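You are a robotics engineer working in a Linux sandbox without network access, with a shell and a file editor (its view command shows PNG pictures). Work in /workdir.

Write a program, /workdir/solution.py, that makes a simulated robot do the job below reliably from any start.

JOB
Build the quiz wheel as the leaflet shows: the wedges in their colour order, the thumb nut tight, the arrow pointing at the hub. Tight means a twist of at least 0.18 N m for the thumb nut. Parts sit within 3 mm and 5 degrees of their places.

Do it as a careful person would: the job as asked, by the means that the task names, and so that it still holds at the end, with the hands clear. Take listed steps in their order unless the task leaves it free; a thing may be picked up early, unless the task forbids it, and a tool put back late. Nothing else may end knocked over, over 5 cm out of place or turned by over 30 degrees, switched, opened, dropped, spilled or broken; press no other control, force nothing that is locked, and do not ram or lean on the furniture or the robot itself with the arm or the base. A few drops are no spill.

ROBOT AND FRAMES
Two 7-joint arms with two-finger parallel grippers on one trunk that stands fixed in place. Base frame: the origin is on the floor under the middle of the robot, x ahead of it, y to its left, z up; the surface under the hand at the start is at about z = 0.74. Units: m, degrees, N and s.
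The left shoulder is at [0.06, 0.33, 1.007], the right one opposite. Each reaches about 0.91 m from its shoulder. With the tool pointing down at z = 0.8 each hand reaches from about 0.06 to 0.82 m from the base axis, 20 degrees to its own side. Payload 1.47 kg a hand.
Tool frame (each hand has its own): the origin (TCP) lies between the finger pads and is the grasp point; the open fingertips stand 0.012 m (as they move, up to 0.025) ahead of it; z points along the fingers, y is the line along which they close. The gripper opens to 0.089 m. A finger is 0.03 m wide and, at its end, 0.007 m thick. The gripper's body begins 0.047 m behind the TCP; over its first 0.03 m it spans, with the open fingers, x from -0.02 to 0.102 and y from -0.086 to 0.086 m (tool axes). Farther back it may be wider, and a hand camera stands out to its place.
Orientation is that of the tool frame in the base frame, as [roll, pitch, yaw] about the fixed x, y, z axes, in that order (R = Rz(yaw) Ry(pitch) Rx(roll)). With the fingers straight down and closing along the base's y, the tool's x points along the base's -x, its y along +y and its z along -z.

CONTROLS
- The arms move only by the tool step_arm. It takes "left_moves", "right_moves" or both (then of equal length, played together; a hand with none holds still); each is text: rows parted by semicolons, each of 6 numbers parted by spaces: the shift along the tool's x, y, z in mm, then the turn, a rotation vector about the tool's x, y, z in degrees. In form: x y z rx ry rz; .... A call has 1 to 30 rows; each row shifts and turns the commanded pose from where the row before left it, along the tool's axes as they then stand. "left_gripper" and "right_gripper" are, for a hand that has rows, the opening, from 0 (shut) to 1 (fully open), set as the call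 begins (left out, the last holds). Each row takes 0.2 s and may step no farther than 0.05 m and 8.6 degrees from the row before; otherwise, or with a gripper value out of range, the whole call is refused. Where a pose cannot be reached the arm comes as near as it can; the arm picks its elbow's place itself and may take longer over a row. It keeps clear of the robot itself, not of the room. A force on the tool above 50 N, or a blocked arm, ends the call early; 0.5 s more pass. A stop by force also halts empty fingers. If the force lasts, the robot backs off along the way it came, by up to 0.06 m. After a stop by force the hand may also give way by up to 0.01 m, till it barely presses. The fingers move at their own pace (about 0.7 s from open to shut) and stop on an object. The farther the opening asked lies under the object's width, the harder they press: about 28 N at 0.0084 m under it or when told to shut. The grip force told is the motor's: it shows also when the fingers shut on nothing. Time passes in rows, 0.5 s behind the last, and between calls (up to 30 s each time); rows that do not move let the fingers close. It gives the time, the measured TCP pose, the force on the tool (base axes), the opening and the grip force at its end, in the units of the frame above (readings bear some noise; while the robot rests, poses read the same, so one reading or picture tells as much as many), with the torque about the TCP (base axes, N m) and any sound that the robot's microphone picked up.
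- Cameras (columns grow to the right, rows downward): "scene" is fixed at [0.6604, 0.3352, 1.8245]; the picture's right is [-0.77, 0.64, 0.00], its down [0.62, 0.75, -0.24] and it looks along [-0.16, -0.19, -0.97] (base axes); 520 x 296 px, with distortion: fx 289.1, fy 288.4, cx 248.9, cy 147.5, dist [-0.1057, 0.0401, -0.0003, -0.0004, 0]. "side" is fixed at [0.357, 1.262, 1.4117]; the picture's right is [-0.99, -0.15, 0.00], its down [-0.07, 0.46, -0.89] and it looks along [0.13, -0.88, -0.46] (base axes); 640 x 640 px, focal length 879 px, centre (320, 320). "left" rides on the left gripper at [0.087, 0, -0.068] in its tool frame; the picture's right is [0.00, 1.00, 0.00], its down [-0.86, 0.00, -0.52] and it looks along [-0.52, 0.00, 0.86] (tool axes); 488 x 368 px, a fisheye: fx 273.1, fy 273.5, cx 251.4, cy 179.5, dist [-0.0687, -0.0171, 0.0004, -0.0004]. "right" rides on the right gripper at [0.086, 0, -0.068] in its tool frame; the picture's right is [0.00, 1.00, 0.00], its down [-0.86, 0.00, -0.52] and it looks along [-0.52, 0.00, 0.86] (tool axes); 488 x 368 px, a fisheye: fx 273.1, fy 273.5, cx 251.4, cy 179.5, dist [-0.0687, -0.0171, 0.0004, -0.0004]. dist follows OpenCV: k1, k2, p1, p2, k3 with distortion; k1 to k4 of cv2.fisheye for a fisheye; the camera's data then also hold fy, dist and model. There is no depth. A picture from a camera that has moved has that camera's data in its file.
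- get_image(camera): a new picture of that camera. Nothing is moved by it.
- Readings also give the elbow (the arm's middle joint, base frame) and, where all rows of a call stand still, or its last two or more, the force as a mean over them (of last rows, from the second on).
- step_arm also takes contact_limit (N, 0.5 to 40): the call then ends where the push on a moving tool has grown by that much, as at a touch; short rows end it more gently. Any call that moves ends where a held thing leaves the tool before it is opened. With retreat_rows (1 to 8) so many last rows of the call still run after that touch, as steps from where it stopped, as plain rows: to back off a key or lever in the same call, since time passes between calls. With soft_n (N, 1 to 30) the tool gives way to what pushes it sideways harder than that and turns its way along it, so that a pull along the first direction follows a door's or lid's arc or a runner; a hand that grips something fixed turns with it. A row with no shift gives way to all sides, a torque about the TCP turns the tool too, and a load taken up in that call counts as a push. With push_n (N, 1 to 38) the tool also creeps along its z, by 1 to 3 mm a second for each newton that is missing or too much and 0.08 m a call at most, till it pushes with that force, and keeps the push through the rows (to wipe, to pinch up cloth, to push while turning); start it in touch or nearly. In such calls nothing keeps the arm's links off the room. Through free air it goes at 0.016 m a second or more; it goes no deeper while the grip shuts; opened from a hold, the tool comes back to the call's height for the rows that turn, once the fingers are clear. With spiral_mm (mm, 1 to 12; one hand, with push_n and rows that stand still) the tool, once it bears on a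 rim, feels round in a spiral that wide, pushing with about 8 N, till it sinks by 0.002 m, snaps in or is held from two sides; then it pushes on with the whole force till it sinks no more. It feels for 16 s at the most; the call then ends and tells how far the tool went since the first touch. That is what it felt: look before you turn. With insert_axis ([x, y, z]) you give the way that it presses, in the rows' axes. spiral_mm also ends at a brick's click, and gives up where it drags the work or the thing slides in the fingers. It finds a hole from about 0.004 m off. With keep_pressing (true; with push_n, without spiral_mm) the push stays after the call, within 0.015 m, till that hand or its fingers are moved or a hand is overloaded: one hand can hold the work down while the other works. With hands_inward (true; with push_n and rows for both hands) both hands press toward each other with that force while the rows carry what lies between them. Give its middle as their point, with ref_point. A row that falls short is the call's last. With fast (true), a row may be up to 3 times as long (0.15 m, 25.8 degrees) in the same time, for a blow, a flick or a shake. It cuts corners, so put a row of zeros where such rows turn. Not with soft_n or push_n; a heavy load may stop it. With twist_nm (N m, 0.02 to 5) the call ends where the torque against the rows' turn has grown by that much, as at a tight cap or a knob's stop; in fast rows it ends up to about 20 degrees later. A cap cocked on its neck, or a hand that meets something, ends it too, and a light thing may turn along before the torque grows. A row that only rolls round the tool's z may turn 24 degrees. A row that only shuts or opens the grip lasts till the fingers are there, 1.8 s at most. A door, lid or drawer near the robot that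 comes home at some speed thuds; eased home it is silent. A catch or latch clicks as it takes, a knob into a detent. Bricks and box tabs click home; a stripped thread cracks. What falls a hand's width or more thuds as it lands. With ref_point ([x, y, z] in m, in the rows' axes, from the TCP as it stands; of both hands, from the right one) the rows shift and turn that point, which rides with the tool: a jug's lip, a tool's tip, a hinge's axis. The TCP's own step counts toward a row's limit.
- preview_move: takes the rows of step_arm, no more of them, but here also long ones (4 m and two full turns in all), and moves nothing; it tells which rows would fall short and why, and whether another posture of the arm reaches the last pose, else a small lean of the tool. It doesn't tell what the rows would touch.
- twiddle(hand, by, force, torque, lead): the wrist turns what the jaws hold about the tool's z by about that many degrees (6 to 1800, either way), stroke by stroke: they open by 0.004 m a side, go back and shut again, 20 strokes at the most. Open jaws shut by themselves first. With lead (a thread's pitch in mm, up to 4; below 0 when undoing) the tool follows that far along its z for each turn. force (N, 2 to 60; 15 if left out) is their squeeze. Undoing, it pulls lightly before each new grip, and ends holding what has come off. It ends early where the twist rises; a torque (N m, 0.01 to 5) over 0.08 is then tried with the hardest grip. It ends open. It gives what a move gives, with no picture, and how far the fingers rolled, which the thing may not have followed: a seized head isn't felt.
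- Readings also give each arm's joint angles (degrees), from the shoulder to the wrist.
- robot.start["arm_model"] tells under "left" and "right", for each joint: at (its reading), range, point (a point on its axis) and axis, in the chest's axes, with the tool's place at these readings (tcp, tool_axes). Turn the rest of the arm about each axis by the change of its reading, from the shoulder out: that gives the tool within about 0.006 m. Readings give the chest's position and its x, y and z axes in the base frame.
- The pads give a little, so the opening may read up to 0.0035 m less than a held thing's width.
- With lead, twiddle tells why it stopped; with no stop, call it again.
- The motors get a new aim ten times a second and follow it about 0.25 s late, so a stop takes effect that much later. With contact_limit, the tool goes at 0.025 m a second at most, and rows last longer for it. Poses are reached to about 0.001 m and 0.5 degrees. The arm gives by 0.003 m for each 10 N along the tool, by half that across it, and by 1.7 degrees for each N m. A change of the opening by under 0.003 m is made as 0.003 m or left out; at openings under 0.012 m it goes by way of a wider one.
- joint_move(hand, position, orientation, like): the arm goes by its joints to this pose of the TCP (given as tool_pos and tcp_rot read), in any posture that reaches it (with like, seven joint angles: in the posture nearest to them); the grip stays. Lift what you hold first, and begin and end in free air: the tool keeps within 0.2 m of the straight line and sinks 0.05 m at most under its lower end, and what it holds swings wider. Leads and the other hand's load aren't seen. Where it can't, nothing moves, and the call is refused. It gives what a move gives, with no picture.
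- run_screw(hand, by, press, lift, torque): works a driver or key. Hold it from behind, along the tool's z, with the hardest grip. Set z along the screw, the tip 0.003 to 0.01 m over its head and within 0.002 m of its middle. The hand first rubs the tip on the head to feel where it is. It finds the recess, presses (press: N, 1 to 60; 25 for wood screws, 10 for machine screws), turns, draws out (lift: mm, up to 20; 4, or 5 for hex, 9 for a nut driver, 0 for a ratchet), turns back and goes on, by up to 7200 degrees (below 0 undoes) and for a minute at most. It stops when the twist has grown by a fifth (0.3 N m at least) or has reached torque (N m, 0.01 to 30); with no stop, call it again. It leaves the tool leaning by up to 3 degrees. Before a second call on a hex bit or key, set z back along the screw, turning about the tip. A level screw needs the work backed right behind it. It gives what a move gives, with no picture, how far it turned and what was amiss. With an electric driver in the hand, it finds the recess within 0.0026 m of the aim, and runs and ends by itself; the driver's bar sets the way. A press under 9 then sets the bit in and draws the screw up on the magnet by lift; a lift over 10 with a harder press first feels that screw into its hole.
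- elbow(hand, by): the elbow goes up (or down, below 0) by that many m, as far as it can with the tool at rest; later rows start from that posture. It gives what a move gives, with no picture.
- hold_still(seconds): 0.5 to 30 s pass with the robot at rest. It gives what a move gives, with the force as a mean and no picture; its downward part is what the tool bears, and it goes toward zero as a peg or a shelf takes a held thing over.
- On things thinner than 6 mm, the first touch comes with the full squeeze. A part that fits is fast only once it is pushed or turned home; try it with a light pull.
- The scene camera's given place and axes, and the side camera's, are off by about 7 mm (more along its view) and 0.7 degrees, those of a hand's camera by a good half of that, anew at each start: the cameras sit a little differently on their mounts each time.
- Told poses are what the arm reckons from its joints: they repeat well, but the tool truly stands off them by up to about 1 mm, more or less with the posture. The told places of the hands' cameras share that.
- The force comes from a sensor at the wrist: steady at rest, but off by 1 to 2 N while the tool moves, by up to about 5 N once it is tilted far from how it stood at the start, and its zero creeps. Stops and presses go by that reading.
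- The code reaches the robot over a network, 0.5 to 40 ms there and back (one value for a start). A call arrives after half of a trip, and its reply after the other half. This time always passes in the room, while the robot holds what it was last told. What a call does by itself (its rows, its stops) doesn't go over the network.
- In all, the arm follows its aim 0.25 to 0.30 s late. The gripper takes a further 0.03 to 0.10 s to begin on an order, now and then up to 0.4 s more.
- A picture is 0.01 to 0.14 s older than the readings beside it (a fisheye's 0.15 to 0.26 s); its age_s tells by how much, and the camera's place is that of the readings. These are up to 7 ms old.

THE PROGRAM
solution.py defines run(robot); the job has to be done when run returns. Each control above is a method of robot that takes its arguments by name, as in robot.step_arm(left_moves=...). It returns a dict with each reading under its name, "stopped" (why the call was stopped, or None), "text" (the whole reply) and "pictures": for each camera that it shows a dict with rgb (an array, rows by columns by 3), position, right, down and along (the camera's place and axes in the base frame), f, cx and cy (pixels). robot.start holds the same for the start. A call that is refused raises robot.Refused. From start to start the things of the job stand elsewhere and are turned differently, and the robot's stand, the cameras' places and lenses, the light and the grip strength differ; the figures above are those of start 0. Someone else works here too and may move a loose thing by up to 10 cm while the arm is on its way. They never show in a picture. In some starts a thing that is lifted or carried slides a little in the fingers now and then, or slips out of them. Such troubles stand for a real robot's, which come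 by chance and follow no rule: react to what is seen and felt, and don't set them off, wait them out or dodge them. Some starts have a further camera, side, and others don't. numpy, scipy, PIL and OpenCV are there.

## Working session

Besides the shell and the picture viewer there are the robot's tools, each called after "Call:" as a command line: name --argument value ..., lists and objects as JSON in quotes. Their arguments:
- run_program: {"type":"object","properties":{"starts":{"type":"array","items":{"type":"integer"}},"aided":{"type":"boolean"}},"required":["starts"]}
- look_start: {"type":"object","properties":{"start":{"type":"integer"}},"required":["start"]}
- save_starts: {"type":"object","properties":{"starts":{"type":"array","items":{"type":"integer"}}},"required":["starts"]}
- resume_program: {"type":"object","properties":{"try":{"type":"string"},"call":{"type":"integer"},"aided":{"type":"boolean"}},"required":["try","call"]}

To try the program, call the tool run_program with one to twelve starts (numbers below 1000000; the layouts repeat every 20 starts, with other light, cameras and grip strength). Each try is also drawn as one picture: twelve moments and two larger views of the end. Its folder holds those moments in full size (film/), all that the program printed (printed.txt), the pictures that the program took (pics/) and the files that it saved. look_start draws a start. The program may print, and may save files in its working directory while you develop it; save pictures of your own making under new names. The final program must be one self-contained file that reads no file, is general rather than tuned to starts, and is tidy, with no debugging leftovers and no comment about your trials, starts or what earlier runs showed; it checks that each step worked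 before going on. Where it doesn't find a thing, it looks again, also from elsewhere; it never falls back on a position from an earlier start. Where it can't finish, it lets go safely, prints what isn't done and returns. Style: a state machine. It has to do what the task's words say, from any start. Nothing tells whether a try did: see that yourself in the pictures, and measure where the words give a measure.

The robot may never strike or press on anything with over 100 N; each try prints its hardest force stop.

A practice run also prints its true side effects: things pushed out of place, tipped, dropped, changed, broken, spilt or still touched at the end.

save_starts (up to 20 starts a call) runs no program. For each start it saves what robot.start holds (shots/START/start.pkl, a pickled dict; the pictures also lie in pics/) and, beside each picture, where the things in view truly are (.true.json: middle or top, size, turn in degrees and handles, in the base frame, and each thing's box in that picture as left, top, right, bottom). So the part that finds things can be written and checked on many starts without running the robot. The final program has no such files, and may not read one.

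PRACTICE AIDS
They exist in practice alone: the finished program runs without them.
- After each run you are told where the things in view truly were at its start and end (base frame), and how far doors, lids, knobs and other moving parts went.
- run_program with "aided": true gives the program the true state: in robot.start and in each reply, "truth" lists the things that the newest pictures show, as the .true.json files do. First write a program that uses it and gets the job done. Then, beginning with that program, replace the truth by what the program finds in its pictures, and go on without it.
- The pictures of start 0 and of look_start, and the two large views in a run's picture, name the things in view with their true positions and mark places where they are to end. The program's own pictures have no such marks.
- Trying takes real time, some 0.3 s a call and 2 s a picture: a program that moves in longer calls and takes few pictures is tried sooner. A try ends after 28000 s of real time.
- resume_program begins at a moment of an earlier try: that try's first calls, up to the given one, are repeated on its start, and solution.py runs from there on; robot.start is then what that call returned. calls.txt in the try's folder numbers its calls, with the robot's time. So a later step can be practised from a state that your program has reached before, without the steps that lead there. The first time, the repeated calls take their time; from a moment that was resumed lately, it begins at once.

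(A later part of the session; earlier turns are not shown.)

```bash
cd /workdir && ls -la && wc -l src/* && cat src/a_geom.py src/b_arm.py
```

```text
total 64
drwxr-xr-x  8 agent agent 4096 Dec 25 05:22 .
drwxr-xr-x 22 root  root  4096 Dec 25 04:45 ..
-rw-r--r--  1 agent agent  520 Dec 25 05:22 dev_hook.py
-rw-r--r--  1 agent agent 2077 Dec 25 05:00 kin.py
-rw-r--r--  1 agent agent 3361 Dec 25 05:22 lib.py
drwxr-xr-x  2 agent agent 4096 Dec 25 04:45 pics
drwxr-xr-x  7 agent agent 4096 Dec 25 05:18 runs
drwxr-xr-x 22 agent agent 4096 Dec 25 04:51 shots
-rw-r--r--  1 agent agent 4246 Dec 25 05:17 solution.py
drwxr-xr-x  2 agent agent 4096 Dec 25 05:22 src
drwxr-xr-x  3 agent agent 4096 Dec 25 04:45 start0
-rw-r--r--  1 agent agent  837 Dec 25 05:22 t1.py
-rw-r--r--  1 agent agent  681 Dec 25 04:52 t2.py
drwxr-xr-x  2 agent agent 4096 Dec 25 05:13 v
  148 src/a_geom.py
  179 src/b_arm.py
   94 src/c_view.py
  196 src/d_fit.py
   50 src/e_parts.py
   87 src/f_find.py
  754 total
import itertools

import cv2
import numpy as np
from scipy import ndimage
from scipy.spatial.transform import Rotation

X, Y, Z = np.eye(3)


# ---------------------------------------------------------------- geometry

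def unit(v):
    return v / np.maximum(np.linalg.norm(v, axis=-1, keepdims=True), 1e-12)


def spin(vector):
    """Rotation matrix of a rotation vector in radians."""
    return cv2.Rodrigues(np.asarray(vector, float))[0]


def turn(axis, degrees):
    return spin(np.asarray(axis) * np.radians(degrees))


def spin_of(matrix):
    return Rotation.from_matrix(matrix).as_rotvec()


def align(a, b):
    """The least rotation that takes direction a to direction b."""
    normal = np.cross(a, b)
    if np.linalg.norm(normal) < 1e-9 and a @ b < 0:
        return turn(unit(np.cross(a, [0.36, 0.48, 0.8])), 180)
    return spin(unit(normal) * np.arctan2(np.linalg.norm(normal), a @ b))


def angle_between(a, b):
    return np.degrees(np.arctan2(np.linalg.norm(np.cross(a, b)), a @ b))


def heading(v):
    return np.degrees(np.arctan2(v[1], v[0]))


def along(degrees):
    return turn(Z, degrees)[:, 0]


def wrap(degrees, period=360):
    return (degrees + period / 2) % period - period / 2


def flat_distance(a, b):
    return np.linalg.norm((np.asarray(a) - np.asarray(b))[..., :2], axis=-1)


class Pose:
    """A rigid placement: position p, and axes as the columns of R."""

    def __init__(self, p=(0, 0, 0), R=np.eye(3)):
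        self.p = np.array(p, float)
        self.R = np.array(R, float)

    def __matmul__(self, other):
        return Pose(self.p + self.R @ other.p, self.R @ other.R)

    def __call__(self, points):
        return np.asarray(points) @ self.R.T + self.p

    def inverse(self):
        return Pose(-self.R.T @ self.p, self.R.T)

    def shifted(self, by):
        return Pose(self.p + by, self.R)

    def nudged(self, step):
        """Shifted by step[:3] and turned about its origin by step[3:], in the outer axes."""
        return Pose(self.p + step[:3], spin(step[3:6]) @ self.R)

    def toward(self, other, share):
        return Pose(self.p + share * (other.p - self.p),
                    self.R @ spin(share * spin_of(self.R.T @ other.R)))

    def gap(self, other):
        """Distance in metres and angle in degrees to another pose."""
        return (np.linalg.norm(self.p - other.p),
                np.degrees(np.linalg.norm(spin_of(self.R.T @ other.R))))

    @property
    def yaw(self):
        return heading(self.R[:, 0])

    @property
    def tilt(self):
        return angle_between(self.R[:, 2], Z)


def circle(radius, count=48):
    angles = np.arange(count) * 2 * np.pi / count
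    return radius * np.c_[np.cos(angles), np.sin(angles)]


def rectangle(x0, x1, y0, y1):
    return np.array([[x0, y0], [x1, y0], [x1, y1], [x0, y1]])


class Prism:
    """A convex outline (anticlockwise) drawn out along z, with sample points on its edges."""

    def __init__(self, outline, z0, z1, step=0.002, hole=False):
        outline = np.asarray(outline, float)
        n = len(outline)
        sides = np.roll(outline, -1, 0) - outline
        outward = unit(np.c_[sides[:, 1], -sides[:, 0], np.zeros(n)])
        self.hole, self.height = hole, z1 - z0
        self.normals = np.vstack([outward, Z, -Z])
        self.offsets = np.r_[(outward[:, :2] * outline).sum(1), z1, -z0]
        self.corners = np.vstack([np.c_[outline, np.full(n, z)] for z in (z0, z1)])
        rows = []
        for i in range(n):
            j = (i + 1) % n
            low, high = self.corners[i], self.corners[n + i]
            for a, b, faces in ((high, self.corners[n + j], (i, n)),
                                (low, self.corners[j], (i, n + 1)),
                                (low, high, (i, (i - 1) % n))):
                count = max(1, round(np.linalg.norm(b - a) / step))
                rows += [np.r_[a + (b - a) * (k + 0.5) / count, unit(b - a), faces]
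                         for k in range(count)]
        rows = np.array(rows)
        self.points, self.tangents = rows[:, :3], rows[:, 3:6]
        self.faces = rows[:, 6:].astype(int)
        self.bulge = unit(self.normals[self.faces].sum(1))
        self.on_top = self.faces[:, 1] == n
        self.upright = self.faces[:, 1] < n

    def entry(self, eye, points):
        """Where the rays from eye (0) through the points (1) enter; inf where they miss."""
        rate = (points - eye) @ self.normals.T
        rate[np.abs(rate) < 1e-12] = 1e-12
        t = (self.offsets - self.normals @ eye) / rate
        enter = np.where(rate < 0, t, 0).max(1)
        leave = np.where(rate > 0, t, np.inf).min(1)
        return np.where(enter < leave, enter, np.inf)

    def depth(self, points):
        """How far inside the points are; negative outside."""
        return (self.offsets - points @ self.normals.T).min(-1)


# ---------------------------------------------------------------- the arms

class Setback(Exception):
    """A step did not work out; the state machine may try it again."""


class Dropped(Setback):
    """The held part has left the fingers."""


FULL_OPENING = 0.089
STILL = "0 0 0 0 0 0"
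DOWN = np.diag([1.0, -1.0, -1.0])


def hand_axes(yaw, lean=0.0):
    """Fingers down with the camera toward yaw; lean swings the fingertips that way too."""
    return turn(Z, yaw) @ DOWN @ turn(Y, lean)


class Rig:
    """The robot and its newest readings."""

    def __init__(self, robot):
        self.robot, self.reading = robot, robot.start

    def call(self, control, **arguments):
        try:
            self.reading = getattr(self.robot, control)(**arguments)
        except self.robot.Refused as refusal:
            raise Setback(f"{control} was refused: {refusal}") from refusal
        return self.reading.get("stopped") or ""


class Arm:
    """One arm: its kinematics, its moves and its camera."""

    def __init__(self, rig, hand):
        self.rig, self.hand, self.camera = rig, hand, Camera()
        start = rig.robot.start
        model = start["arm_model"][hand]
        chest = Pose(start["chest position"], np.array(start["chest axes"]).T)
        self.zero, self.limits = np.array(model["at"]), np.array(model["range"])
        self.pivots = chest(model["point"])
        self.axes = unit(np.array(model["axis"]) @ chest.R.T)
        self.zero_tool = chest @ Pose(model["tcp"], np.array(model["tool_axes"]).T)
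        self.shoulder = self.pivots[0]
        self.side = np.sign(self.shoulder[1])
        self.resync()

    def read(self, name):
        return np.array(self.rig.reading[f"{self.hand}_{name}"], float)

    @property
    def tool(self):
        axes = Rotation.from_euler("xyz", self.read("tcp_rot"), degrees=True).as_matrix()
        return Pose(self.read("tool_pos"), axes)

    @property
    def width(self):
        return float(self.read("grip_width"))

    def bearing(self, point):
        return heading(np.asarray(point) - self.shoulder)

    def forward(self, joints):
        link, pivots, axes = Pose(), [], []
        for pivot, axis, change in zip(self.pivots, self.axes, joints - self.zero):
            pivots.append(link(pivot))
            axes.append(link.R @ axis)
            rotation = turn(axis, change)
            link = link @ Pose(pivot - rotation @ pivot, rotation)
        return link @ self.zero_tool, np.array(pivots), np.array(axes)

    def posture(self, goal):
        """Elbow-up joint angles for a tool pose, or None if it is out of easy reach."""
        first = -self.side * self.bearing(goal.p)
        joints = np.array([first, 10, 5, 110, 0, 60, self.side * self.roll(goal)], float)
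        low, high = self.limits.T.copy()
        low[3], low[6], high[6] = 32, -400, 400
        for count in range(60):
            tool, pivots, axes = self.forward(joints)
            error = np.r_[goal.p - tool.p, 0.3 * spin_of(goal.R @ tool.R.T)]
            if np.linalg.norm(error) < 5e-4 and count > 5:
                joints[6] = wrap(joints[6])
                return joints if abs(joints[6]) < 155 and abs(joints[2]) < 75 else None
            jacobian = np.vstack([np.cross(axes, tool.p - pivots).T, 0.3 * axes.T])
            if joints[3] >= high[3] and count > 5:
                jacobian[:, 3] = 0
            inverse = jacobian.T @ np.linalg.inv(jacobian @ jacobian.T + 1e-4 * np.eye(6))
            step = np.degrees(inverse @ error)
            joints = np.clip(joints + step * min(1, 20 / np.abs(step).max()), low, high)
        return None

    def roll(self, pose):
        """How far the camera is turned from pointing away from the shoulder."""
        upright = align(pose.R[:, 2], -Z) @ pose.R
        return wrap(heading(upright[:, 0]) - self.bearing(pose.p))

    def line(self, start, goal, step):
        """Poses along a straight line, rolling the way round that the last joint allows."""
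        leans = [spin_of(align(-Z, pose.R[:, 2])) for pose in (start, goal)]
        yaws = [self.bearing(pose.p) + self.roll(pose) for pose in (start, goal)]
        if start.gap(goal)[1] < 20:
            yaws[1] = yaws[0] + wrap(yaws[1] - yaws[0])
        degrees = abs(yaws[1] - yaws[0]) + np.degrees(np.linalg.norm(leans[1] - leans[0]))
        count = int(max(1, np.ceil(start.gap(goal)[0] / step), np.ceil(degrees / 8)))
        return [Pose(start.p + s * (goal.p - start.p),
                     spin(leans[0] + s * (leans[1] - leans[0]))
                     @ hand_axes(yaws[0] + s * (yaws[1] - yaws[0])))
                for s in np.arange(1, count + 1) / count]

    def resync(self):
        """Take the measured pose for the commanded one."""
        self.aim, self.samples = self.tool, 1

    def step(self, rows, opening=None, **options):
        arguments = {f"{self.hand}_moves": ";".join(rows), **options}
        if opening is not None:
            arguments[f"{self.hand}_gripper"] = float(np.clip(opening / FULL_OPENING, 0, 1))
        return self.rig.call("step_arm", **arguments)

    def follow(self, poses, opening=None, **options):
        """Go through the poses. Gives the reason if the robot stopped on the way."""
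        for first in range(0, len(poses), 28):
            rows = []
            for pose in poses[first:first + 28]:
                move = self.aim.inverse() @ pose
                rows.append(" ".join(f"{value:.4f}" for value in
                                     np.r_[move.p * 1000, np.degrees(spin_of(move.R))]))
                self.aim = pose
            stopped = self.step(rows + [STILL], opening, **options)
            distance, angle = self.aim.gap(self.tool)
            if stopped or distance > 0.004 or angle > 2.5:
                self.resync()
                return stopped or "the arm fell short"
            if np.linalg.norm(self.read("force")) < 4:
                self.samples = min(self.samples + 1, 5)
                self.aim = self.aim.toward(self.tool, 1 / self.samples)
        return ""

    def go(self, *goals, opening=None, step=0.035):
        """Move through free air, by straight lines from goal to goal."""
        poses = [self.aim]
        for goal in goals:
            poses += self.line(poses[-1], goal, step)
        stopped = self.follow(poses[1:], opening)
        if stopped:
            raise Setback(f"{self.hand} hand: {stopped}")

    def feel(self, goal, force, step=0.0015):
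        """Move slowly toward goal till the hand meets something; tells whether it did."""
        return bool(self.follow(self.line(self.aim, goal, step), contact_limit=force))

    def set_opening(self, opening):
        self.step([STILL] * 3, opening)

    def raise_elbow(self):
        joints = self.read("joint angles")
        if abs(joints[2]) > 20 and flat_distance(self.tool.p, self.shoulder) > 0.25:
            self.rig.call("elbow", hand=self.hand, by=0.2)
            self.resync()

    def swing_to(self, goal):
        """Go by the joints, high above the table, into the elbow-up posture."""
        orientation = Rotation.from_matrix(goal.R).as_euler("xyz", degrees=True)
        stopped = self.rig.call("joint_move", hand=self.hand, position=goal.p.tolist(),
                                orientation=orientation.tolist(),
                                like=self.posture(goal).tolist())
        self.resync()
        if stopped:
            raise Setback(f"{self.hand} arm: {stopped}")

    def look(self):
        self.rig.call("hold_still", seconds=0.5)
        picture = self.rig.robot.get_image(camera=self.hand)["pictures"][self.hand]
        return View(picture, self.camera, self.tool, self.width)
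```

```bash
cd /workdir && cat src/c_view.py src/d_fit.py
```

```text
# ---------------------------------------------------------------- pictures

class Camera:
    """What is learned about a hand camera: the error of its mount and its colour cast."""

    def __init__(self):
        self.error = np.zeros(6)
        self.gain = np.ones(3)


def finger_tip(width):
    """How far the fingertips stand ahead of the TCP at this opening."""
    return np.sqrt(0.055 ** 2 - (width / 2 - 0.009) ** 2) - 0.030


def finger_blocks(width):
    """The room that fingers and gripper body take up in the hand camera's picture."""
    inner, tip = width / 2, finger_tip(width)
    spans = [(0.0165, inner - 0.0005, inner + 0.009, tip + 0.0015),
             (0.0185, inner - 0.0005, inner + 0.018, tip - 0.019),
             (0.021, max(inner - 0.02, 0.0), inner + 0.04, tip - 0.048)]
    blocks = [Prism(rectangle(-x, x, *sorted((side * y0, side * y1))), -0.1, z, step=1)
              for x, y0, y1, z in spans for side in (-1, 1)]
    return blocks + [Prism(rectangle(-0.04, 0.04, -0.06, 0.06), -0.1, -0.046, step=1)]


class View:
    """One picture of a fisheye hand camera, with the hand's pose and opening."""

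    def __init__(self, picture, camera, tool, width):
        self.camera, self.tool = camera, tool
        self.raw = picture["rgb"].astype(np.float32)
        axes = np.c_[picture["right"], picture["down"], picture["along"]]
        self.told = Pose(picture["position"], Rotation.from_matrix(axes).as_matrix())
        self.focal = np.array([picture["f"], picture.get("fy", picture["f"])])
        self.centre = np.array([picture["cx"], picture["cy"]])
        self.dist = np.r_[np.asarray(picture["dist"], float)[3::-1], 1.0]
        self.fingers = finger_blocks(width)
        self.maps = {}

    @property
    def pose(self):
        return self.told @ Pose().nudged(self.camera.error)

    def project(self, points, pose=None):
        pose = pose or self.pose
        local = (np.asarray(points) - pose.p) @ pose.R
        radius = np.maximum(np.hypot(local[..., 0], local[..., 1]), 1e-9)
        theta = np.minimum(np.arctan2(radius, local[..., 2]), 1.5)
        bent = theta * np.polyval(self.dist, theta ** 2)
        return local[..., :2] * (bent / radius)[..., None] * self.focal + self.centre

    def rays(self, pixels):
        offset = (np.asarray(pixels, float) - self.centre) / self.focal
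        table = np.linspace(0, 1.4, 400)
        theta = np.interp(np.linalg.norm(offset, axis=-1),
                          table * np.polyval(self.dist, table ** 2), table)[..., None]
        return np.concatenate([unit(offset) * np.sin(theta), np.cos(theta)], -1) @ self.pose.R.T

    def on_plane(self, pixels, height):
        rays, eye = self.rays(pixels), self.pose.p
        return eye + rays * (height - eye[2]) / np.minimum(rays[..., 2:], -1e-3)

    def sees(self, points, margin=4):
        """Which points lie in the picture and are not behind the hand itself."""
        pixels = self.project(points)
        size = np.array(self.raw.shape[1::-1])
        good = ((pixels > margin) & (pixels < size - 1 - margin)).all(1)
        good &= np.linalg.norm((pixels - self.centre) / self.focal, axis=1) < 0.86
        to_tool = self.tool.inverse()
        eye, local = to_tool(self.pose.p), to_tool(points)
        for block in self.fingers:
            good &= block.entry(eye, local) > 1
        return good

    def map(self, name):
        """The white-balanced picture ("rgb"), or how much each pixel shows a named colour."""
        if name not in self.maps:
            if name == "rgb":
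                self.maps[name] = self.raw * self.camera.gain.astype(np.float32)
            else:
                self.maps[name] = colour_score(self.map("rgb"), name)
        return self.maps[name]

    def sample(self, name, pixels):
        image = self.map(name)
        pixels = np.asarray(pixels, np.float32)
        if pixels.size == 0:
            return np.zeros(pixels.shape[:-1] + image.shape[2:], np.float32)
        grid = pixels if pixels.ndim == 3 else pixels[None]
        values = cv2.remap(image, grid, None, cv2.INTER_LINEAR, borderMode=cv2.BORDER_REPLICATE)
        return values if pixels.ndim == 3 else values[0]


# ---------------------------------------------------------------- fitting shapes to pictures

# Hue, the hue's half width, and the saturations between which a colour fades in.
COLOURS = {"red": (358, 13, 0.35, 0.6), "orange": (21, 10, 0.55, 0.75),
           "yellow": (47, 8, 0.6, 0.8), "green": (130, 35, 0.25, 0.5),
           "blue": (224, 22, 0.3, 0.55), "wood": (36, 14, 0.1, 0.25)}


def ramp(value, low, high):
    return np.clip((value - low) / (high - low), 0, 1)


def colour_score(rgb, name):
    """From 0 to 1, how well each pixel shows the named colour."""
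    hsv = cv2.cvtColor(cv2.GaussianBlur(rgb, (0, 0), 0.6), cv2.COLOR_RGB2HSV)
    hue, saturation, value = np.moveaxis(hsv, -1, 0)
    if name == "black":
        score = ramp(value, 85, 55) * ramp(saturation * value, 28, 16)
    elif name == "pale":
        score = ramp(value, 35, 60) * ramp(saturation, 0.28, 0.16)
    else:
        middle, spread, low, high = COLOURS[name]
        score = (ramp(np.abs(wrap(hue - middle)), spread + 3, spread - 3)
                 * ramp(saturation, low, high) * ramp(value, 15, 35))
    return score.astype(np.float32)


class Shape:
    """A part as prisms. Its colour helps to tell its edges from others: by "outline" only
    those against the background count, by "top" those of its top faces, by "all" both."""

    def __init__(self, prisms, colour, edges, caps=()):
        self.prisms, self.colour, self.edges = prisms, colour, edges
        self.solids = [prism for prism in prisms if not prism.hole] + list(caps)

    def entry(self, pose, eye, points):
        back = pose.inverse()
        return np.min([solid.entry(back(eye), back(points)) for solid in self.solids], 0)

    def corners(self, pose):
        return pose(np.vstack([solid.corners for solid in self.solids]))

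    def contour(self, pose, view, others=()):
        """Visible edge points in the shape's own frame, with their pixels and outward normals."""
        eye = pose.inverse()(view.pose.p)
        found = []
        for prism in self.prisms:
            ahead = (prism.normals @ eye - prism.offsets)[prism.faces]
            facing = ahead > 0
            outline = facing.sum(1) == 1
            sight = np.linalg.norm(prism.points - eye, axis=1)
            side_pixels = view.focal[0] * prism.height * ahead[:, 0] / sight ** 2
            rim = prism.on_top & facing[:, 1]
            if prism.hole:
                keep = rim
            elif self.edges == "outline":
                keep = outline
            else:
                keep = rim & ((side_pixels < 0.4) | (side_pixels > 4))
                if self.edges == "all":
                    keep |= outline & ~rim & (side_pixels > 0.4) | outline & prism.upright
            points, tangents = prism.points[keep], prism.tangents[keep]
            across = unit(np.cross(tangents, points - eye))
            side = np.where(outline[:, None], prism.bulge, prism.normals[prism.faces[:, 0]])
            if prism.hole:
                side = -prism.normals[prism.faces[:, 0]]
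            across *= np.where((across * side[keep]).sum(1) < 0, -1, 1)[:, None]
            free = np.ones(len(points), bool)
            for solid in self.solids:
                if solid is not prism and not prism.hole:
                    limit = np.inf if self.edges == "outline" else 0.995
                    for shift in (-0.0012, 0.0012):
                        free &= solid.entry(eye, points + shift * across) >= limit
            found.append(np.c_[points, tangents, across][free])
        found = np.vstack(found)
        world = pose(found[:, :3])
        if len(found):
            free = view.sees(world)
            for shape, where in others:
                free &= shape.entry(where, view.pose.p, world) > 0.995
            found, world = found[free], world[free]
        pixels = view.project(world)
        tangent = view.project(world + 1e-4 * found[:, 3:6] @ pose.R.T) - pixels
        across = view.project(world + 1e-4 * found[:, 6:9] @ pose.R.T) - pixels
        normals = unit(tangent[:, ::-1] * [1, -1])
        normals *= np.sign((normals * across).sum(1))[:, None]
        return found[:, :3], pixels, normals


def find_edges(view, shape, pixels, normals, reach):
    """Offset of the likeliest edge along each normal, in pixels, and how clear it is."""
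    steps = np.arange(-reach - 3, reach + 3.1, 0.5)
    lines = pixels[:, None] + steps[None, :, None] * normals[:, None]
    aside = normals[:, None, ::-1] * [1, -1]
    profile = sum(view.sample("rgb", lines + k * aside) for k in (-1, 0, 1)) / 3
    slope = ndimage.gaussian_filter1d(profile, 1.4, axis=1, order=1) * 2
    level = ndimage.gaussian_filter1d(profile.max(2), 3, axis=1)
    strength = np.linalg.norm(slope, axis=2) * np.sqrt(120 / (level + 20))
    colour = view.sample(shape.colour, lines)
    inside, outside = colour[:, 2:-10], colour[:, 10:-2]
    if shape.edges == "outline":
        gate = np.maximum(inside, colour[:, :-12]) * (1 - np.minimum(outside, colour[:, 12:]))
    else:
        gate = inside * (1 - 0.5 * outside)
    middle, before, after = strength[:, 6:-6], strength[:, 5:-7], strength[:, 7:-5]
    clearness = (middle >= before) * (middle > after) * gate * np.sqrt(middle)
    best = np.argmax(clearness * np.exp(-0.5 * (steps[6:-6] / reach) ** 2), 1)
    pick = np.arange(len(pixels)), best
    bend = np.minimum(before[pick] - 2 * middle[pick] + after[pick], -1e-6)
    offset = steps[6:-6][best] + np.clip(0.25 * (before[pick] - after[pick]) / bend, -0.25, 0.25)
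    return offset, ramp(clearness[pick], 0.7, 2.0)


class Fit:
    """A fitted pose, and the share of the shape's visible edges that the pictures bear out."""

    def __init__(self, pose, support, count, scatter):
        self.pose, self.support, self.count, self.scatter = pose, support, count, scatter


def match_edges(shape, pose, views, reach, others):
    matches = []
    for view in views:
        points, pixels, normals = shape.contour(pose, view, others)
        if len(points):
            offset, weight = find_edges(view, shape, pixels, normals, reach)
            matches.append((view, points, pixels + offset[:, None] * normals, normals, weight))
    return matches


def solve(residuals, weights, start, prior, spread, scale):
    """Robust Gauss-Newton steps on residuals(x), with x drawn toward prior by spread."""
    x = np.array(start, float)
    base = residuals(x)
    jacobian = np.stack([(residuals(x + 1e-6 * e) - base) / 1e-6 for e in np.eye(len(x))], 1)
    stiffness = 1 / np.asarray(spread, float) ** 2
    step = np.zeros(len(x))
    for _ in range(5):
        w = weights / (1 + ((base + jacobian @ step) / scale) ** 2) ** 2 / max(scale, 1) ** 2
        step = -np.linalg.solve(jacobian.T @ (w[:, None] * jacobian) + np.diag(stiffness),
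                                jacobian.T @ (w * base) + stiffness * (x - prior))
    return x + step


def fit_shape(shape, guess, views, spread, reaches=(8, 5, 3, 2, 2), others=()):
    """Move a shape from guess till its edges meet those in the views. spread holds how far
    it may be off: x, y, z in metres, then degrees about x, y, z."""
    spread = np.r_[spread[:3], np.radians(spread[3:]), 0.15]
    x = np.zeros(7)
    for reach in reaches:
        matches = match_edges(shape, guess.nudged(x), views, reach, others)
        if not matches:
            return Fit(guess, 0.0, 0, 9.0)

        def residuals(v):
            pose = guess.nudged(v)
            return np.concatenate([((view.project(pose(points)) - seen) * normals).sum(1) + v[6]
                                   for view, points, seen, normals, _ in matches])

        weights = np.concatenate([match[4] for match in matches])
        x = solve(residuals, weights, x, np.zeros(7), spread, reach / 2)
    errors = np.abs(residuals(x))
    near = weights * ramp(errors, 1.4, 0.7)
    scatter = np.sqrt((near * errors ** 2).sum() / max(near.sum(), 1e-6))
    return Fit(guess.nudged(x), near.mean(), len(errors), scatter)


def calibrate(camera, views, things):
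    """Find the camera's mount error together with the poses of level things, given as
    (shape, pose), that stand still in all the views. Gives the poses and their support."""
    free = [0, 1, 2, 5]
    spread = np.r_[[0.004] * 3, [0.008] * 3, [0.02, 0.02, 0.01, 0.2, 0.2] * len(things)]
    x = np.r_[camera.error, np.zeros(5 * len(things))]

    def placed(v, i):
        step = np.zeros(6)
        step[free] = v[6 + 5 * i:10 + 5 * i]
        return things[i][1].nudged(step)

    for reach in (14, 10, 7, 5, 3, 2, 2):
        matches = [(i, match) for i, (shape, _) in enumerate(things)
                   for match in match_edges(shape, placed(x, i), views, reach, ())]

        def residuals(v):
            mount = Pose().nudged(v[:6])
            return np.concatenate([
                ((view.project(placed(v, i)(points), view.told @ mount) - seen) * normals).sum(1)
                + v[10 + 5 * i] for i, (view, points, seen, normals, _) in matches])

        weights = np.concatenate([match[4] for _, match in matches])
        x = solve(residuals, weights, x, np.zeros(len(x)), spread, reach / 2)
        camera.error = x[:6]
    near = weights * ramp(np.abs(residuals(x)), 1.4, 0.7)
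    return [placed(x, i) for i in range(len(things))], near.mean()
```

```bash
cd /workdir && cat src/e_parts.py src/f_find.py dev_hook.py lib.py; cat solution.py | head -120
```

```text
# ---------------------------------------------------------------- the parts

def ring(radius, bore, height, colour, edges):
    """A ring whose origin is the middle of its underside."""
    return Shape([Prism(circle(radius, 40), 0, height), Prism(circle(bore, 20), 0, height, hole=True)],
                 colour, edges)


def wedge_outline():
    inner, outer, gap, half = 0.021, 0.095, 0.00038, np.radians(22.5)
    arc = np.linspace(-1, 1, 9) * (half - np.arcsin(gap / outer))
    y = inner * np.tan(half) - gap / np.cos(half)
    outline = np.vstack([[inner, -y], outer * np.c_[np.cos(arc), np.sin(arc)], [inner, y]])
    return outline - [KNOB_RADIUS, 0]


WEDGE_ORDER = ("green", "red", "yellow", "blue") * 2    # anticlockwise, from the arrow's left

BASE_HEIGHT = 0.022
SHOULDER_HEIGHT, STUD_HEIGHT = 0.0425, 0.0615           # of the axle, above the base
SOCKET_DISTANCE, SOCKET_DEPTH = 0.122, 0.016
BOARD_HEIGHT = 0.012
COLLAR_HEIGHT, DISC_HEIGHT, NUT_HEIGHT = 0.012, 0.009, 0.016
DISH_FLOOR, DISH_RIM, HUB_HEIGHT = 0.004, 0.014, 0.030
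KNOB_RADIUS = 0.0495                                    # from the axle to a seated wedge's knob
WEDGE_HEIGHT, KNOB_HEIGHT = 0.010, 0.026
HEAD_BOTTOM, ARROW_HEIGHT = 0.062, 0.074

# The base's origin is at the axle's foot, with x toward the socket.
BASE_OUTLINE = rectangle(-0.115, 0.145, -0.085, 0.085)
BASE = Shape([Prism(BASE_OUTLINE, -BASE_HEIGHT, 0, step=0.004),
              Prism(rectangle(-0.006, 0.006, -0.006, 0.006) + [SOCKET_DISTANCE, 0], -0.01, 0,
                    hole=True)],
             "wood", "top", caps=[Prism(circle(0.007, 12), 0, STUD_HEIGHT)])
COLLAR = ring(0.015, 0.0072, COLLAR_HEIGHT, "pale", "top")
DISC = ring(0.0229, 0.0046, DISC_HEIGHT, "pale", "top")
NUT = Shape([Prism(circle(0.0157, 40), 0.004, NUT_HEIGHT),
             Prism(circle(0.004, 16), 0, NUT_HEIGHT, hole=True)], "orange", "all")
DISH = Shape([Prism(circle(0.0998, 120), 0, DISH_RIM, step=0.005)], "black", "outline",
             caps=[Prism(circle(0.020, 20), 0, HUB_HEIGHT)])
# A wedge's origin is under its knob, with x toward its rim.
WEDGES = {colour: Shape([Prism(wedge_outline(), 0, WEDGE_HEIGHT, step=0.0025)], colour, "outline",
                        caps=[Prism(circle(0.0068, 12), WEDGE_HEIGHT, KNOB_HEIGHT)])
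          for colour in WEDGE_ORDER}
# The arrow's origin is the foot of its post, with x toward its point.
HEAD_OUTLINE = np.array([[-8, -14], [6, -14], [42, 0], [6, 14], [-8, 14]]) / 1000
ARROW = Shape([Prism(rectangle(-0.006, 0.006, -0.006, 0.006), 0, HEAD_BOTTOM),
               Prism(HEAD_OUTLINE, HEAD_BOTTOM, ARROW_HEIGHT)], "orange", "outline")


# ---------------------------------------------------------------- finding the parts

def balance_colours(view):
    """Set the camera's colour gains so that the table reads grey."""
    brightest, darkest = view.raw.max(2), view.raw.min(2)
    pale = view.raw[(brightest > 70) & (brightest < 250) & (darkest > 0.75 * brightest)]
    if len(pale) > 1000:
        view.camera.gain = 1 / np.median(pale / pale.mean(1, keepdims=True), 0)
        view.maps.clear()


class Chart:
    """A view spread out on a level plane; its columns run along x and its rows along y."""

    def __init__(self, view, height, cell, reach=0.45):
        self.view, self.cell = view, cell
        middle = view.on_plane(view.centre, height)
        steps = np.arange(-reach, reach, cell)
        self.points = middle + steps[None, :, None] * X + steps[:, None, None] * Y
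        self.pixels = view.project(self.points)
        coarse = self.points[::4, ::4]
        seen = view.sees(coarse.reshape(-1, 3)).reshape(coarse.shape[:2])
        seen &= flat_distance(coarse, view.pose.p) < 1.8 * (view.pose.p[2] - height)
        self.seen = np.kron(seen, np.ones((4, 4), np.float32))[:len(steps), :len(steps)]

    def sample(self, name):
        return self.view.sample(name, self.pixels)

    def stencil(self, outline, yaw, band):
        """Masks of the bands just inside and just outside an outline."""
        half = int((np.linalg.norm(outline, axis=1).max() + band) / self.cell) + 2
        mask = np.zeros((2 * half + 1,) * 2, np.uint8)
        corners = outline @ turn(Z, yaw)[:2, :2].T / self.cell + half
        cv2.fillPoly(mask, [np.round(corners * 16).astype(np.int32)], 1, shift=4)
        depth = (ndimage.distance_transform_edt(mask) - ndimage.distance_transform_edt(1 - mask))
        return [((sign * depth > 0) & (sign * depth <= band / self.cell + 0.5)).astype(np.float32)
                for sign in (1, -1)]

    def mean(self, image, mask):
        """The image's mean under the mask at every place, and the share of the mask in view."""
        share = cv2.filter2D(self.seen, -1, mask / mask.sum(), borderType=cv2.BORDER_CONSTANT)
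        total = cv2.filter2D(image * self.seen, -1, mask / mask.sum(), borderType=cv2.BORDER_CONSTANT)
        return total / np.maximum(share, 0.05), share

    def peaks(self, score, least, apart, count=6):
        score, found = score.copy(), []
        while len(found) < count and score.max() > least:
            index = np.unravel_index(np.argmax(score), score.shape)
            found.append(index)
            score[flat_distance(self.points, self.points[index]) < apart] = -1
        return found

    def match(self, colour, outline, yaws, band, least, apart):
        """Level poses at which the outline has the colour inside it and none around it."""
        image, scores = self.sample(colour), []
        for yaw in yaws:
            (inside, share), (outside, _) = [self.mean(image, mask)
                                             for mask in self.stencil(outline, yaw, band)]
            scores.append((inside - outside) * ramp(share, 0.3, 0.8))
        best = np.argmax(scores, 0)
        return [Pose(self.points[index], turn(Z, yaws[best[index]]))
                for index in self.peaks(np.max(scores, 0), least, apart)]


def level(shift, height, yaw):
    """The spread for fitting something that lies level."""
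    return [shift, shift, height, 0.01, 0.01, yaw]


def find_base(view, table):
    """The base's pose, with the socket telling its ends apart; None if it is not in view."""
    middle = BASE_OUTLINE.mean(0)
    chart = Chart(view, table + BASE_HEIGHT, 0.003)
    best = None
    for guess in chart.match("wood", BASE_OUTLINE - middle, range(-90, 90, 4), 0.012, 0.45, 0.08):
        for half_turn in (0, 180):
            pose = guess @ Pose(R=turn(Z, half_turn)) @ Pose(-np.r_[middle, 0])
            fit = fit_shape(BASE, pose, [view], level(0.01, 0.01, 5))
            spots = fit.pose(np.c_[np.vstack([[0, 0], circle(0.014, 8)]) + [SOCKET_DISTANCE, 0],
                                   np.zeros(9)])
            shade = view.sample("rgb", view.project(spots)).max(1)
            socket = view.sees(spots[:1])[0] and shade[0] < 0.75 * np.median(shade[1:])
            if socket and fit.support > (best.support if best else 0.6) and fit.count > 110:
                best = fit
    return best and best.pose


import pickle as _pk, time as _time
_LOG=[]; _TAG=['']
_look=Arm.look
def _dev_look(self):
    self.rig.call("hold_still", seconds=0.5)
    r=self.rig.robot.get_image(camera=self.hand)
    _LOG.append((_TAG[0],self.hand,r,{k:v for k,v in self.rig.reading.items() if k not in('text','truth')},self.camera.error.copy(),self.camera.gain.copy()))
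    v=View(r["pictures"][self.hand], self.camera, self.tool, self.width); v.index=len(_LOG)-1
    return v
Arm.look=_dev_look
def _dump(): _pk.dump(_LOG,open('log.pkl','wb'))
import pickle, json, glob, os
for f in sorted(glob.glob('/workdir/src/[a-f]_*.py')): exec(compile(open(f).read(),f,'exec'))
np.set_printoptions(precision=2,suppress=True,linewidth=170)
def rpose(r,h): return Pose(r[h+'_tool_pos'],Rotation.from_euler('xyz',r[h+'_tcp_rot'],degrees=True).as_matrix())
def white(v):
    im=v.raw; mx=im.max(2); mn=im.min(2); m=(mx>90)&(mx<250)&(mn>0.75*mx)
    return 1/np.median(im[m]/im[m].mean(1,keepdims=True),0)
def loadlog(run):
    L=pickle.load(open(run+'/log.pkl','rb')); cams={'left':Camera(),'right':Camera()}; V=[]; T={}
    for tag,h,r,rr,*more in L:
        v=View(r['pictures'][h],cams[h],rpose(rr,h),rr[h+'_grip_width']); v.tag=tag; v.h=h; v.more=more; v.truth=r.get("truth",[])
        if not hasattr(cams[h],'set'): cams[h].gain=white(v); cams[h].set=1
        V.append(v)
        for t in r.get('truth',[]): T.setdefault(t['name'],{})[tuple(t['centre'])]=t
    return V,cams,{k:list(v.values()) for k,v in T.items()}
def draw(v,things,z=2,box=None,reach=3,others=()):
    im=cv2.resize(v.raw[:,:,::-1].astype(np.uint8),None,fx=z,fy=z,interpolation=cv2.INTER_CUBIC); P=[]
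    for shape,pose in things:
        pts,px,n=shape.contour(pose,v,others)
        if not len(pts): continue
        o,w=find_edges(v,shape,px,n,reach); P.append(px)
        for a,b,c in zip(px,px+o[:,None]*n,w):
            f=lambda q:tuple(int(round(x)) for x in ((q+0.5)*z-0.5)*8)
            cv2.circle(im,f(a),6,(0,255,0) if c>0.5 else (0,0,255),-1,cv2.LINE_AA,3)
            if c>0.5: cv2.line(im,f(a),f(b),(255,0,255),1,cv2.LINE_AA,3)
    if box:
        c=(np.vstack(P).min(0)+np.vstack(P).max(0))/2 if P else v.centre
        im=cv2.getRectSubPix(im,(box*z,box*z),tuple(float(round(x)) for x in c*z))
    return im
def sheet(ims,n,name='v/a.png'):
    ims=list(ims)
    while len(ims)%n: ims.append(ims[0]*0)
    cv2.imwrite(name,np.vstack([np.hstack(ims[i:i+n]) for i in range(0,len(ims),n)]))
def fitdims(make,d0,poses,views,spread,dsp,reaches=(8,5,3,3,2,2,2),bias=0.05):
    "joint fit of dims (mm) and poses; make(d,i)"
    from scipy.spatial import cKDTree
    nd=len(d0); n=len(poses); x=np.r_[np.zeros(6*n),np.array(d0)/1000,0]; prior=x.copy()
    sp=np.r_[list(np.r_[spread[:3],np.radians(spread[3:])])*n,np.ones(nd)*dsp/1000,bias]
    for reach in reaches:
        M=[];D=[]
        for i,g in enumerate(poses):
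            sh=make(x[6*n:-1],i); ms=match_edges(sh,g.nudged(x[6*i:6*i+6]),views,reach,())
            allp=lambda s:np.vstack([np.c_[p.points,p.faces+100*k] for k,p in enumerate(s.prisms)])
            A=allp(sh); tg=np.vstack([p.tangents for p in sh.prisms]); J=[]
            for e in np.eye(nd):
                B=allp(make(x[6*n:-1]+e*1e-5,i)); dd=B[cKDTree(B).query(A)[1],:3]-A[:,:3]; J.append((dd-tg*(dd*tg).sum(1)[:,None])/1e-5)
            J=np.stack(J,2); tr=cKDTree(A[:,:3])
            M+=[(i,m,J[tr.query(m[1])[1]]) for m in ms]
        dc=x[6*n:-1].copy()
        res=lambda v:np.concatenate([((m[0].project(poses[i].nudged(v[6*i:6*i+6])(m[1]+J@(v[6*n:-1]-dc)))-m[2])*m[3]).sum(1)+v[-1] for i,m,J in M])
        w=np.concatenate([m[4] for i,m,J in M]); x=solve(res,w,x,prior,sp,reach/2)
    r=res(x); print('dims',x[6*n:-1]*1000,'bias',round(x[-1],2),'sup',(w*(abs(r)<1)).mean().round(2),'mad',np.median(abs(r)).round(2))
    return x[6*n:-1],[g.nudged(x[6*i:6*i+6]) for i,g in enumerate(poses)]
import numpy as np, pickle
from scipy.spatial.transform import Rotation as Rot
def rodr(v):
    a=np.linalg.norm(v)
    if a<1e-12: return np.eye(3)
    x,y,z=v/a; K=np.array([[0,-z,y],[z,0,-x],[-y,x,0]])
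    return np.eye(3)+np.sin(a)*K+(1-np.cos(a))*K@K
class Kin:
    def __init__(s,start,h):
        m=start['arm_model'][h]; s.at=np.array(m['at']); s.rng=np.array(m['range']); o=np.array(start['chest position'])
        s.pt=np.array(m['point'])+o; s.ax=np.array(m['axis']); s.ax/=np.linalg.norm(s.ax,axis=1)[:,None]
        s.tcp=np.array(m['tcp'])+o; s.R=np.array(m['tool_axes']).T
    def fk(s,q):
        R=np.eye(3); t=np.zeros(3); P=[];A=[]
        for i in range(7):
            P.append(R@s.pt[i]+t); A.append(R@s.ax[i])
            Ri=rodr(s.ax[i]*np.radians(q[i]-s.at[i]))
            t=t+R@(s.pt[i]-Ri@s.pt[i]); R=R@Ri
        return R@s.tcp+t,R@s.R,np.array(P),np.array(A)
    def ik(s,p,R,q):
        q=np.array(q,float)
        for it in range(100):
            x,Rx,P,A=s.fk(q)
            e=np.r_[p-x,0.3*Rot.from_matrix(R@Rx.T).as_rotvec()]
            J=np.vstack([np.cross(A,x-P).T,0.3*A.T])
            Jp=J.T@np.linalg.inv(J@J.T+1e-4*np.eye(6))
            n=np.zeros(7); n[2]=-np.radians(q[2])*0.3*(it<60)
            dq=np.degrees(Jp@e+(np.eye(7)-Jp@J)@n)
            dq*=min(1,15/np.abs(dq).max())
            q=q+dq; q[:6]=np.clip(q[:6],s.rng[:6,0],s.rng[:6,1])
        return q,np.linalg.norm(e)
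def down(yaw,pitch=0,roll=0):
    return Rot.from_euler('z',yaw,degrees=True).as_matrix()@np.diag([-1.,1,-1])@Rot.from_euler('yx',[pitch,roll],degrees=True).as_matrix()
import time
def pose(r,h):
    return np.array(r[h+'_tool_pos'],float), Rot.from_euler('xyz',r[h+'_tcp_rot'],degrees=True).as_matrix()
class B:
    def __init__(s,robot):
        s.robot=robot; s.r=robot.start; s.k={h:Kin(robot.start,h) for h in ('left','right')}
    def jm(s,h,p,R,q0=[0,10,0,100,0,70,0]):
        q,e=s.k[h].ik(np.array(p),R,q0)
        s.r=s.robot.joint_move(hand=h,position=list(p),orientation=list(Rot.from_matrix(R).as_euler('xyz',degrees=True)),like=list(q))
    def rows(s,h,p,R,step=0.04):
        p0,R0=pose(s.r,h); p=np.array(p,float)
        rv=Rot.from_matrix(R0.T@R).as_rotvec()
        n=int(max(1,np.ceil(np.linalg.norm(p-p0)/step),np.ceil(np.degrees(np.linalg.norm(rv))/8)))
        rows=[]
        for i in range(n):
            Ri=R0@Rot.from_rotvec(rv*i/n).as_matrix()
            rows.append(' '.join('%.4f'%v for v in list(Ri.T@(p-p0)/n*1000)+list(np.degrees(rv)/n)))
        return {h+'_moves':';'.join(rows)}
    def move(s,h,p,R,grip=None,step=0.04,**kw):
        a=s.rows(h,p,R,step)
        if grip is not None: a[h+'_gripper']=grip
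        s.r=s.robot.step_arm(**a,**kw)
        p1,R1=pose(s.r,h)
        print(h,p1,'err',np.round((p1-p)*1000,1),np.round(Rot.from_matrix(R.T@R1).as_rotvec(degrees=True),1),s.r['stopped'],s.r['time_s'],np.round(s.r[h+'_joint angles']),s.r[h+'_force'],s.r[h+'_grip_width'],s.r[h+'_elbow'])
def run(robot):
    b=B(robot); h='right'
    b.jm('left',[0.35,0.42,1.0],down(180))
    b.jm(h,[0.35,-0.33,0.95],down(180))
    for p in ([0.27,-0.33,0.865],[0.27,-0.33,0.78],[0.24,-0.33,0.865],[0.24,-0.33,0.775],[0.2,-0.33,0.775],[0.8,0,0.865]):
        t=time.time(); r=robot.preview_move(**b.rows(h,p,down(180))); print(p,{k:v for k,v in r.items() if k not in('truth','text')},time.time()-t)
    print(r['text'])
    b.move(h,[0.27,-0.33,0.865],down(180))
    b.move(h,[0.24,-0.33,0.865],down(180))
    b.move(h,[0.24,-0.33,0.80],down(180))
    b.move(h,[0.24,-0.33,0.80],down(90))
    b.move(h,[0.24,-0.33,0.80],down(40))
    b.move(h,[0.35,-0.33,0.95],down(100))
    b.jm(h,[0.48,0.0,0.95],down(180))
    for g in (0.0,0.2,0.55,1.0):
        b.move(h,[0.48,0.04,0.795],down(180),grip=g)
        b.move(h,[0.48,0.04,0.795],down(180),grip=g)
        b.move(h,[0.48,0.04,0.767],down(180),step=0.001 if g else 0.002,contact_limit=3)
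        print([l for l in b.r['text'].split('\n') if not l.startswith(('left','right_','chest'))])
        b.r=robot.hold_still(seconds=0.5); print(b.r['right_tool_pos'],b.r['right_mean force'])
    b.move(h,[0.48,0.04,0.80],down(180))
    for d in (0.0003,0.0006,0.0006,0.0012,0.0012,0.0002,0.0002):
        b.move(h,[0.48+d,0.04,0.80],down(180))
```

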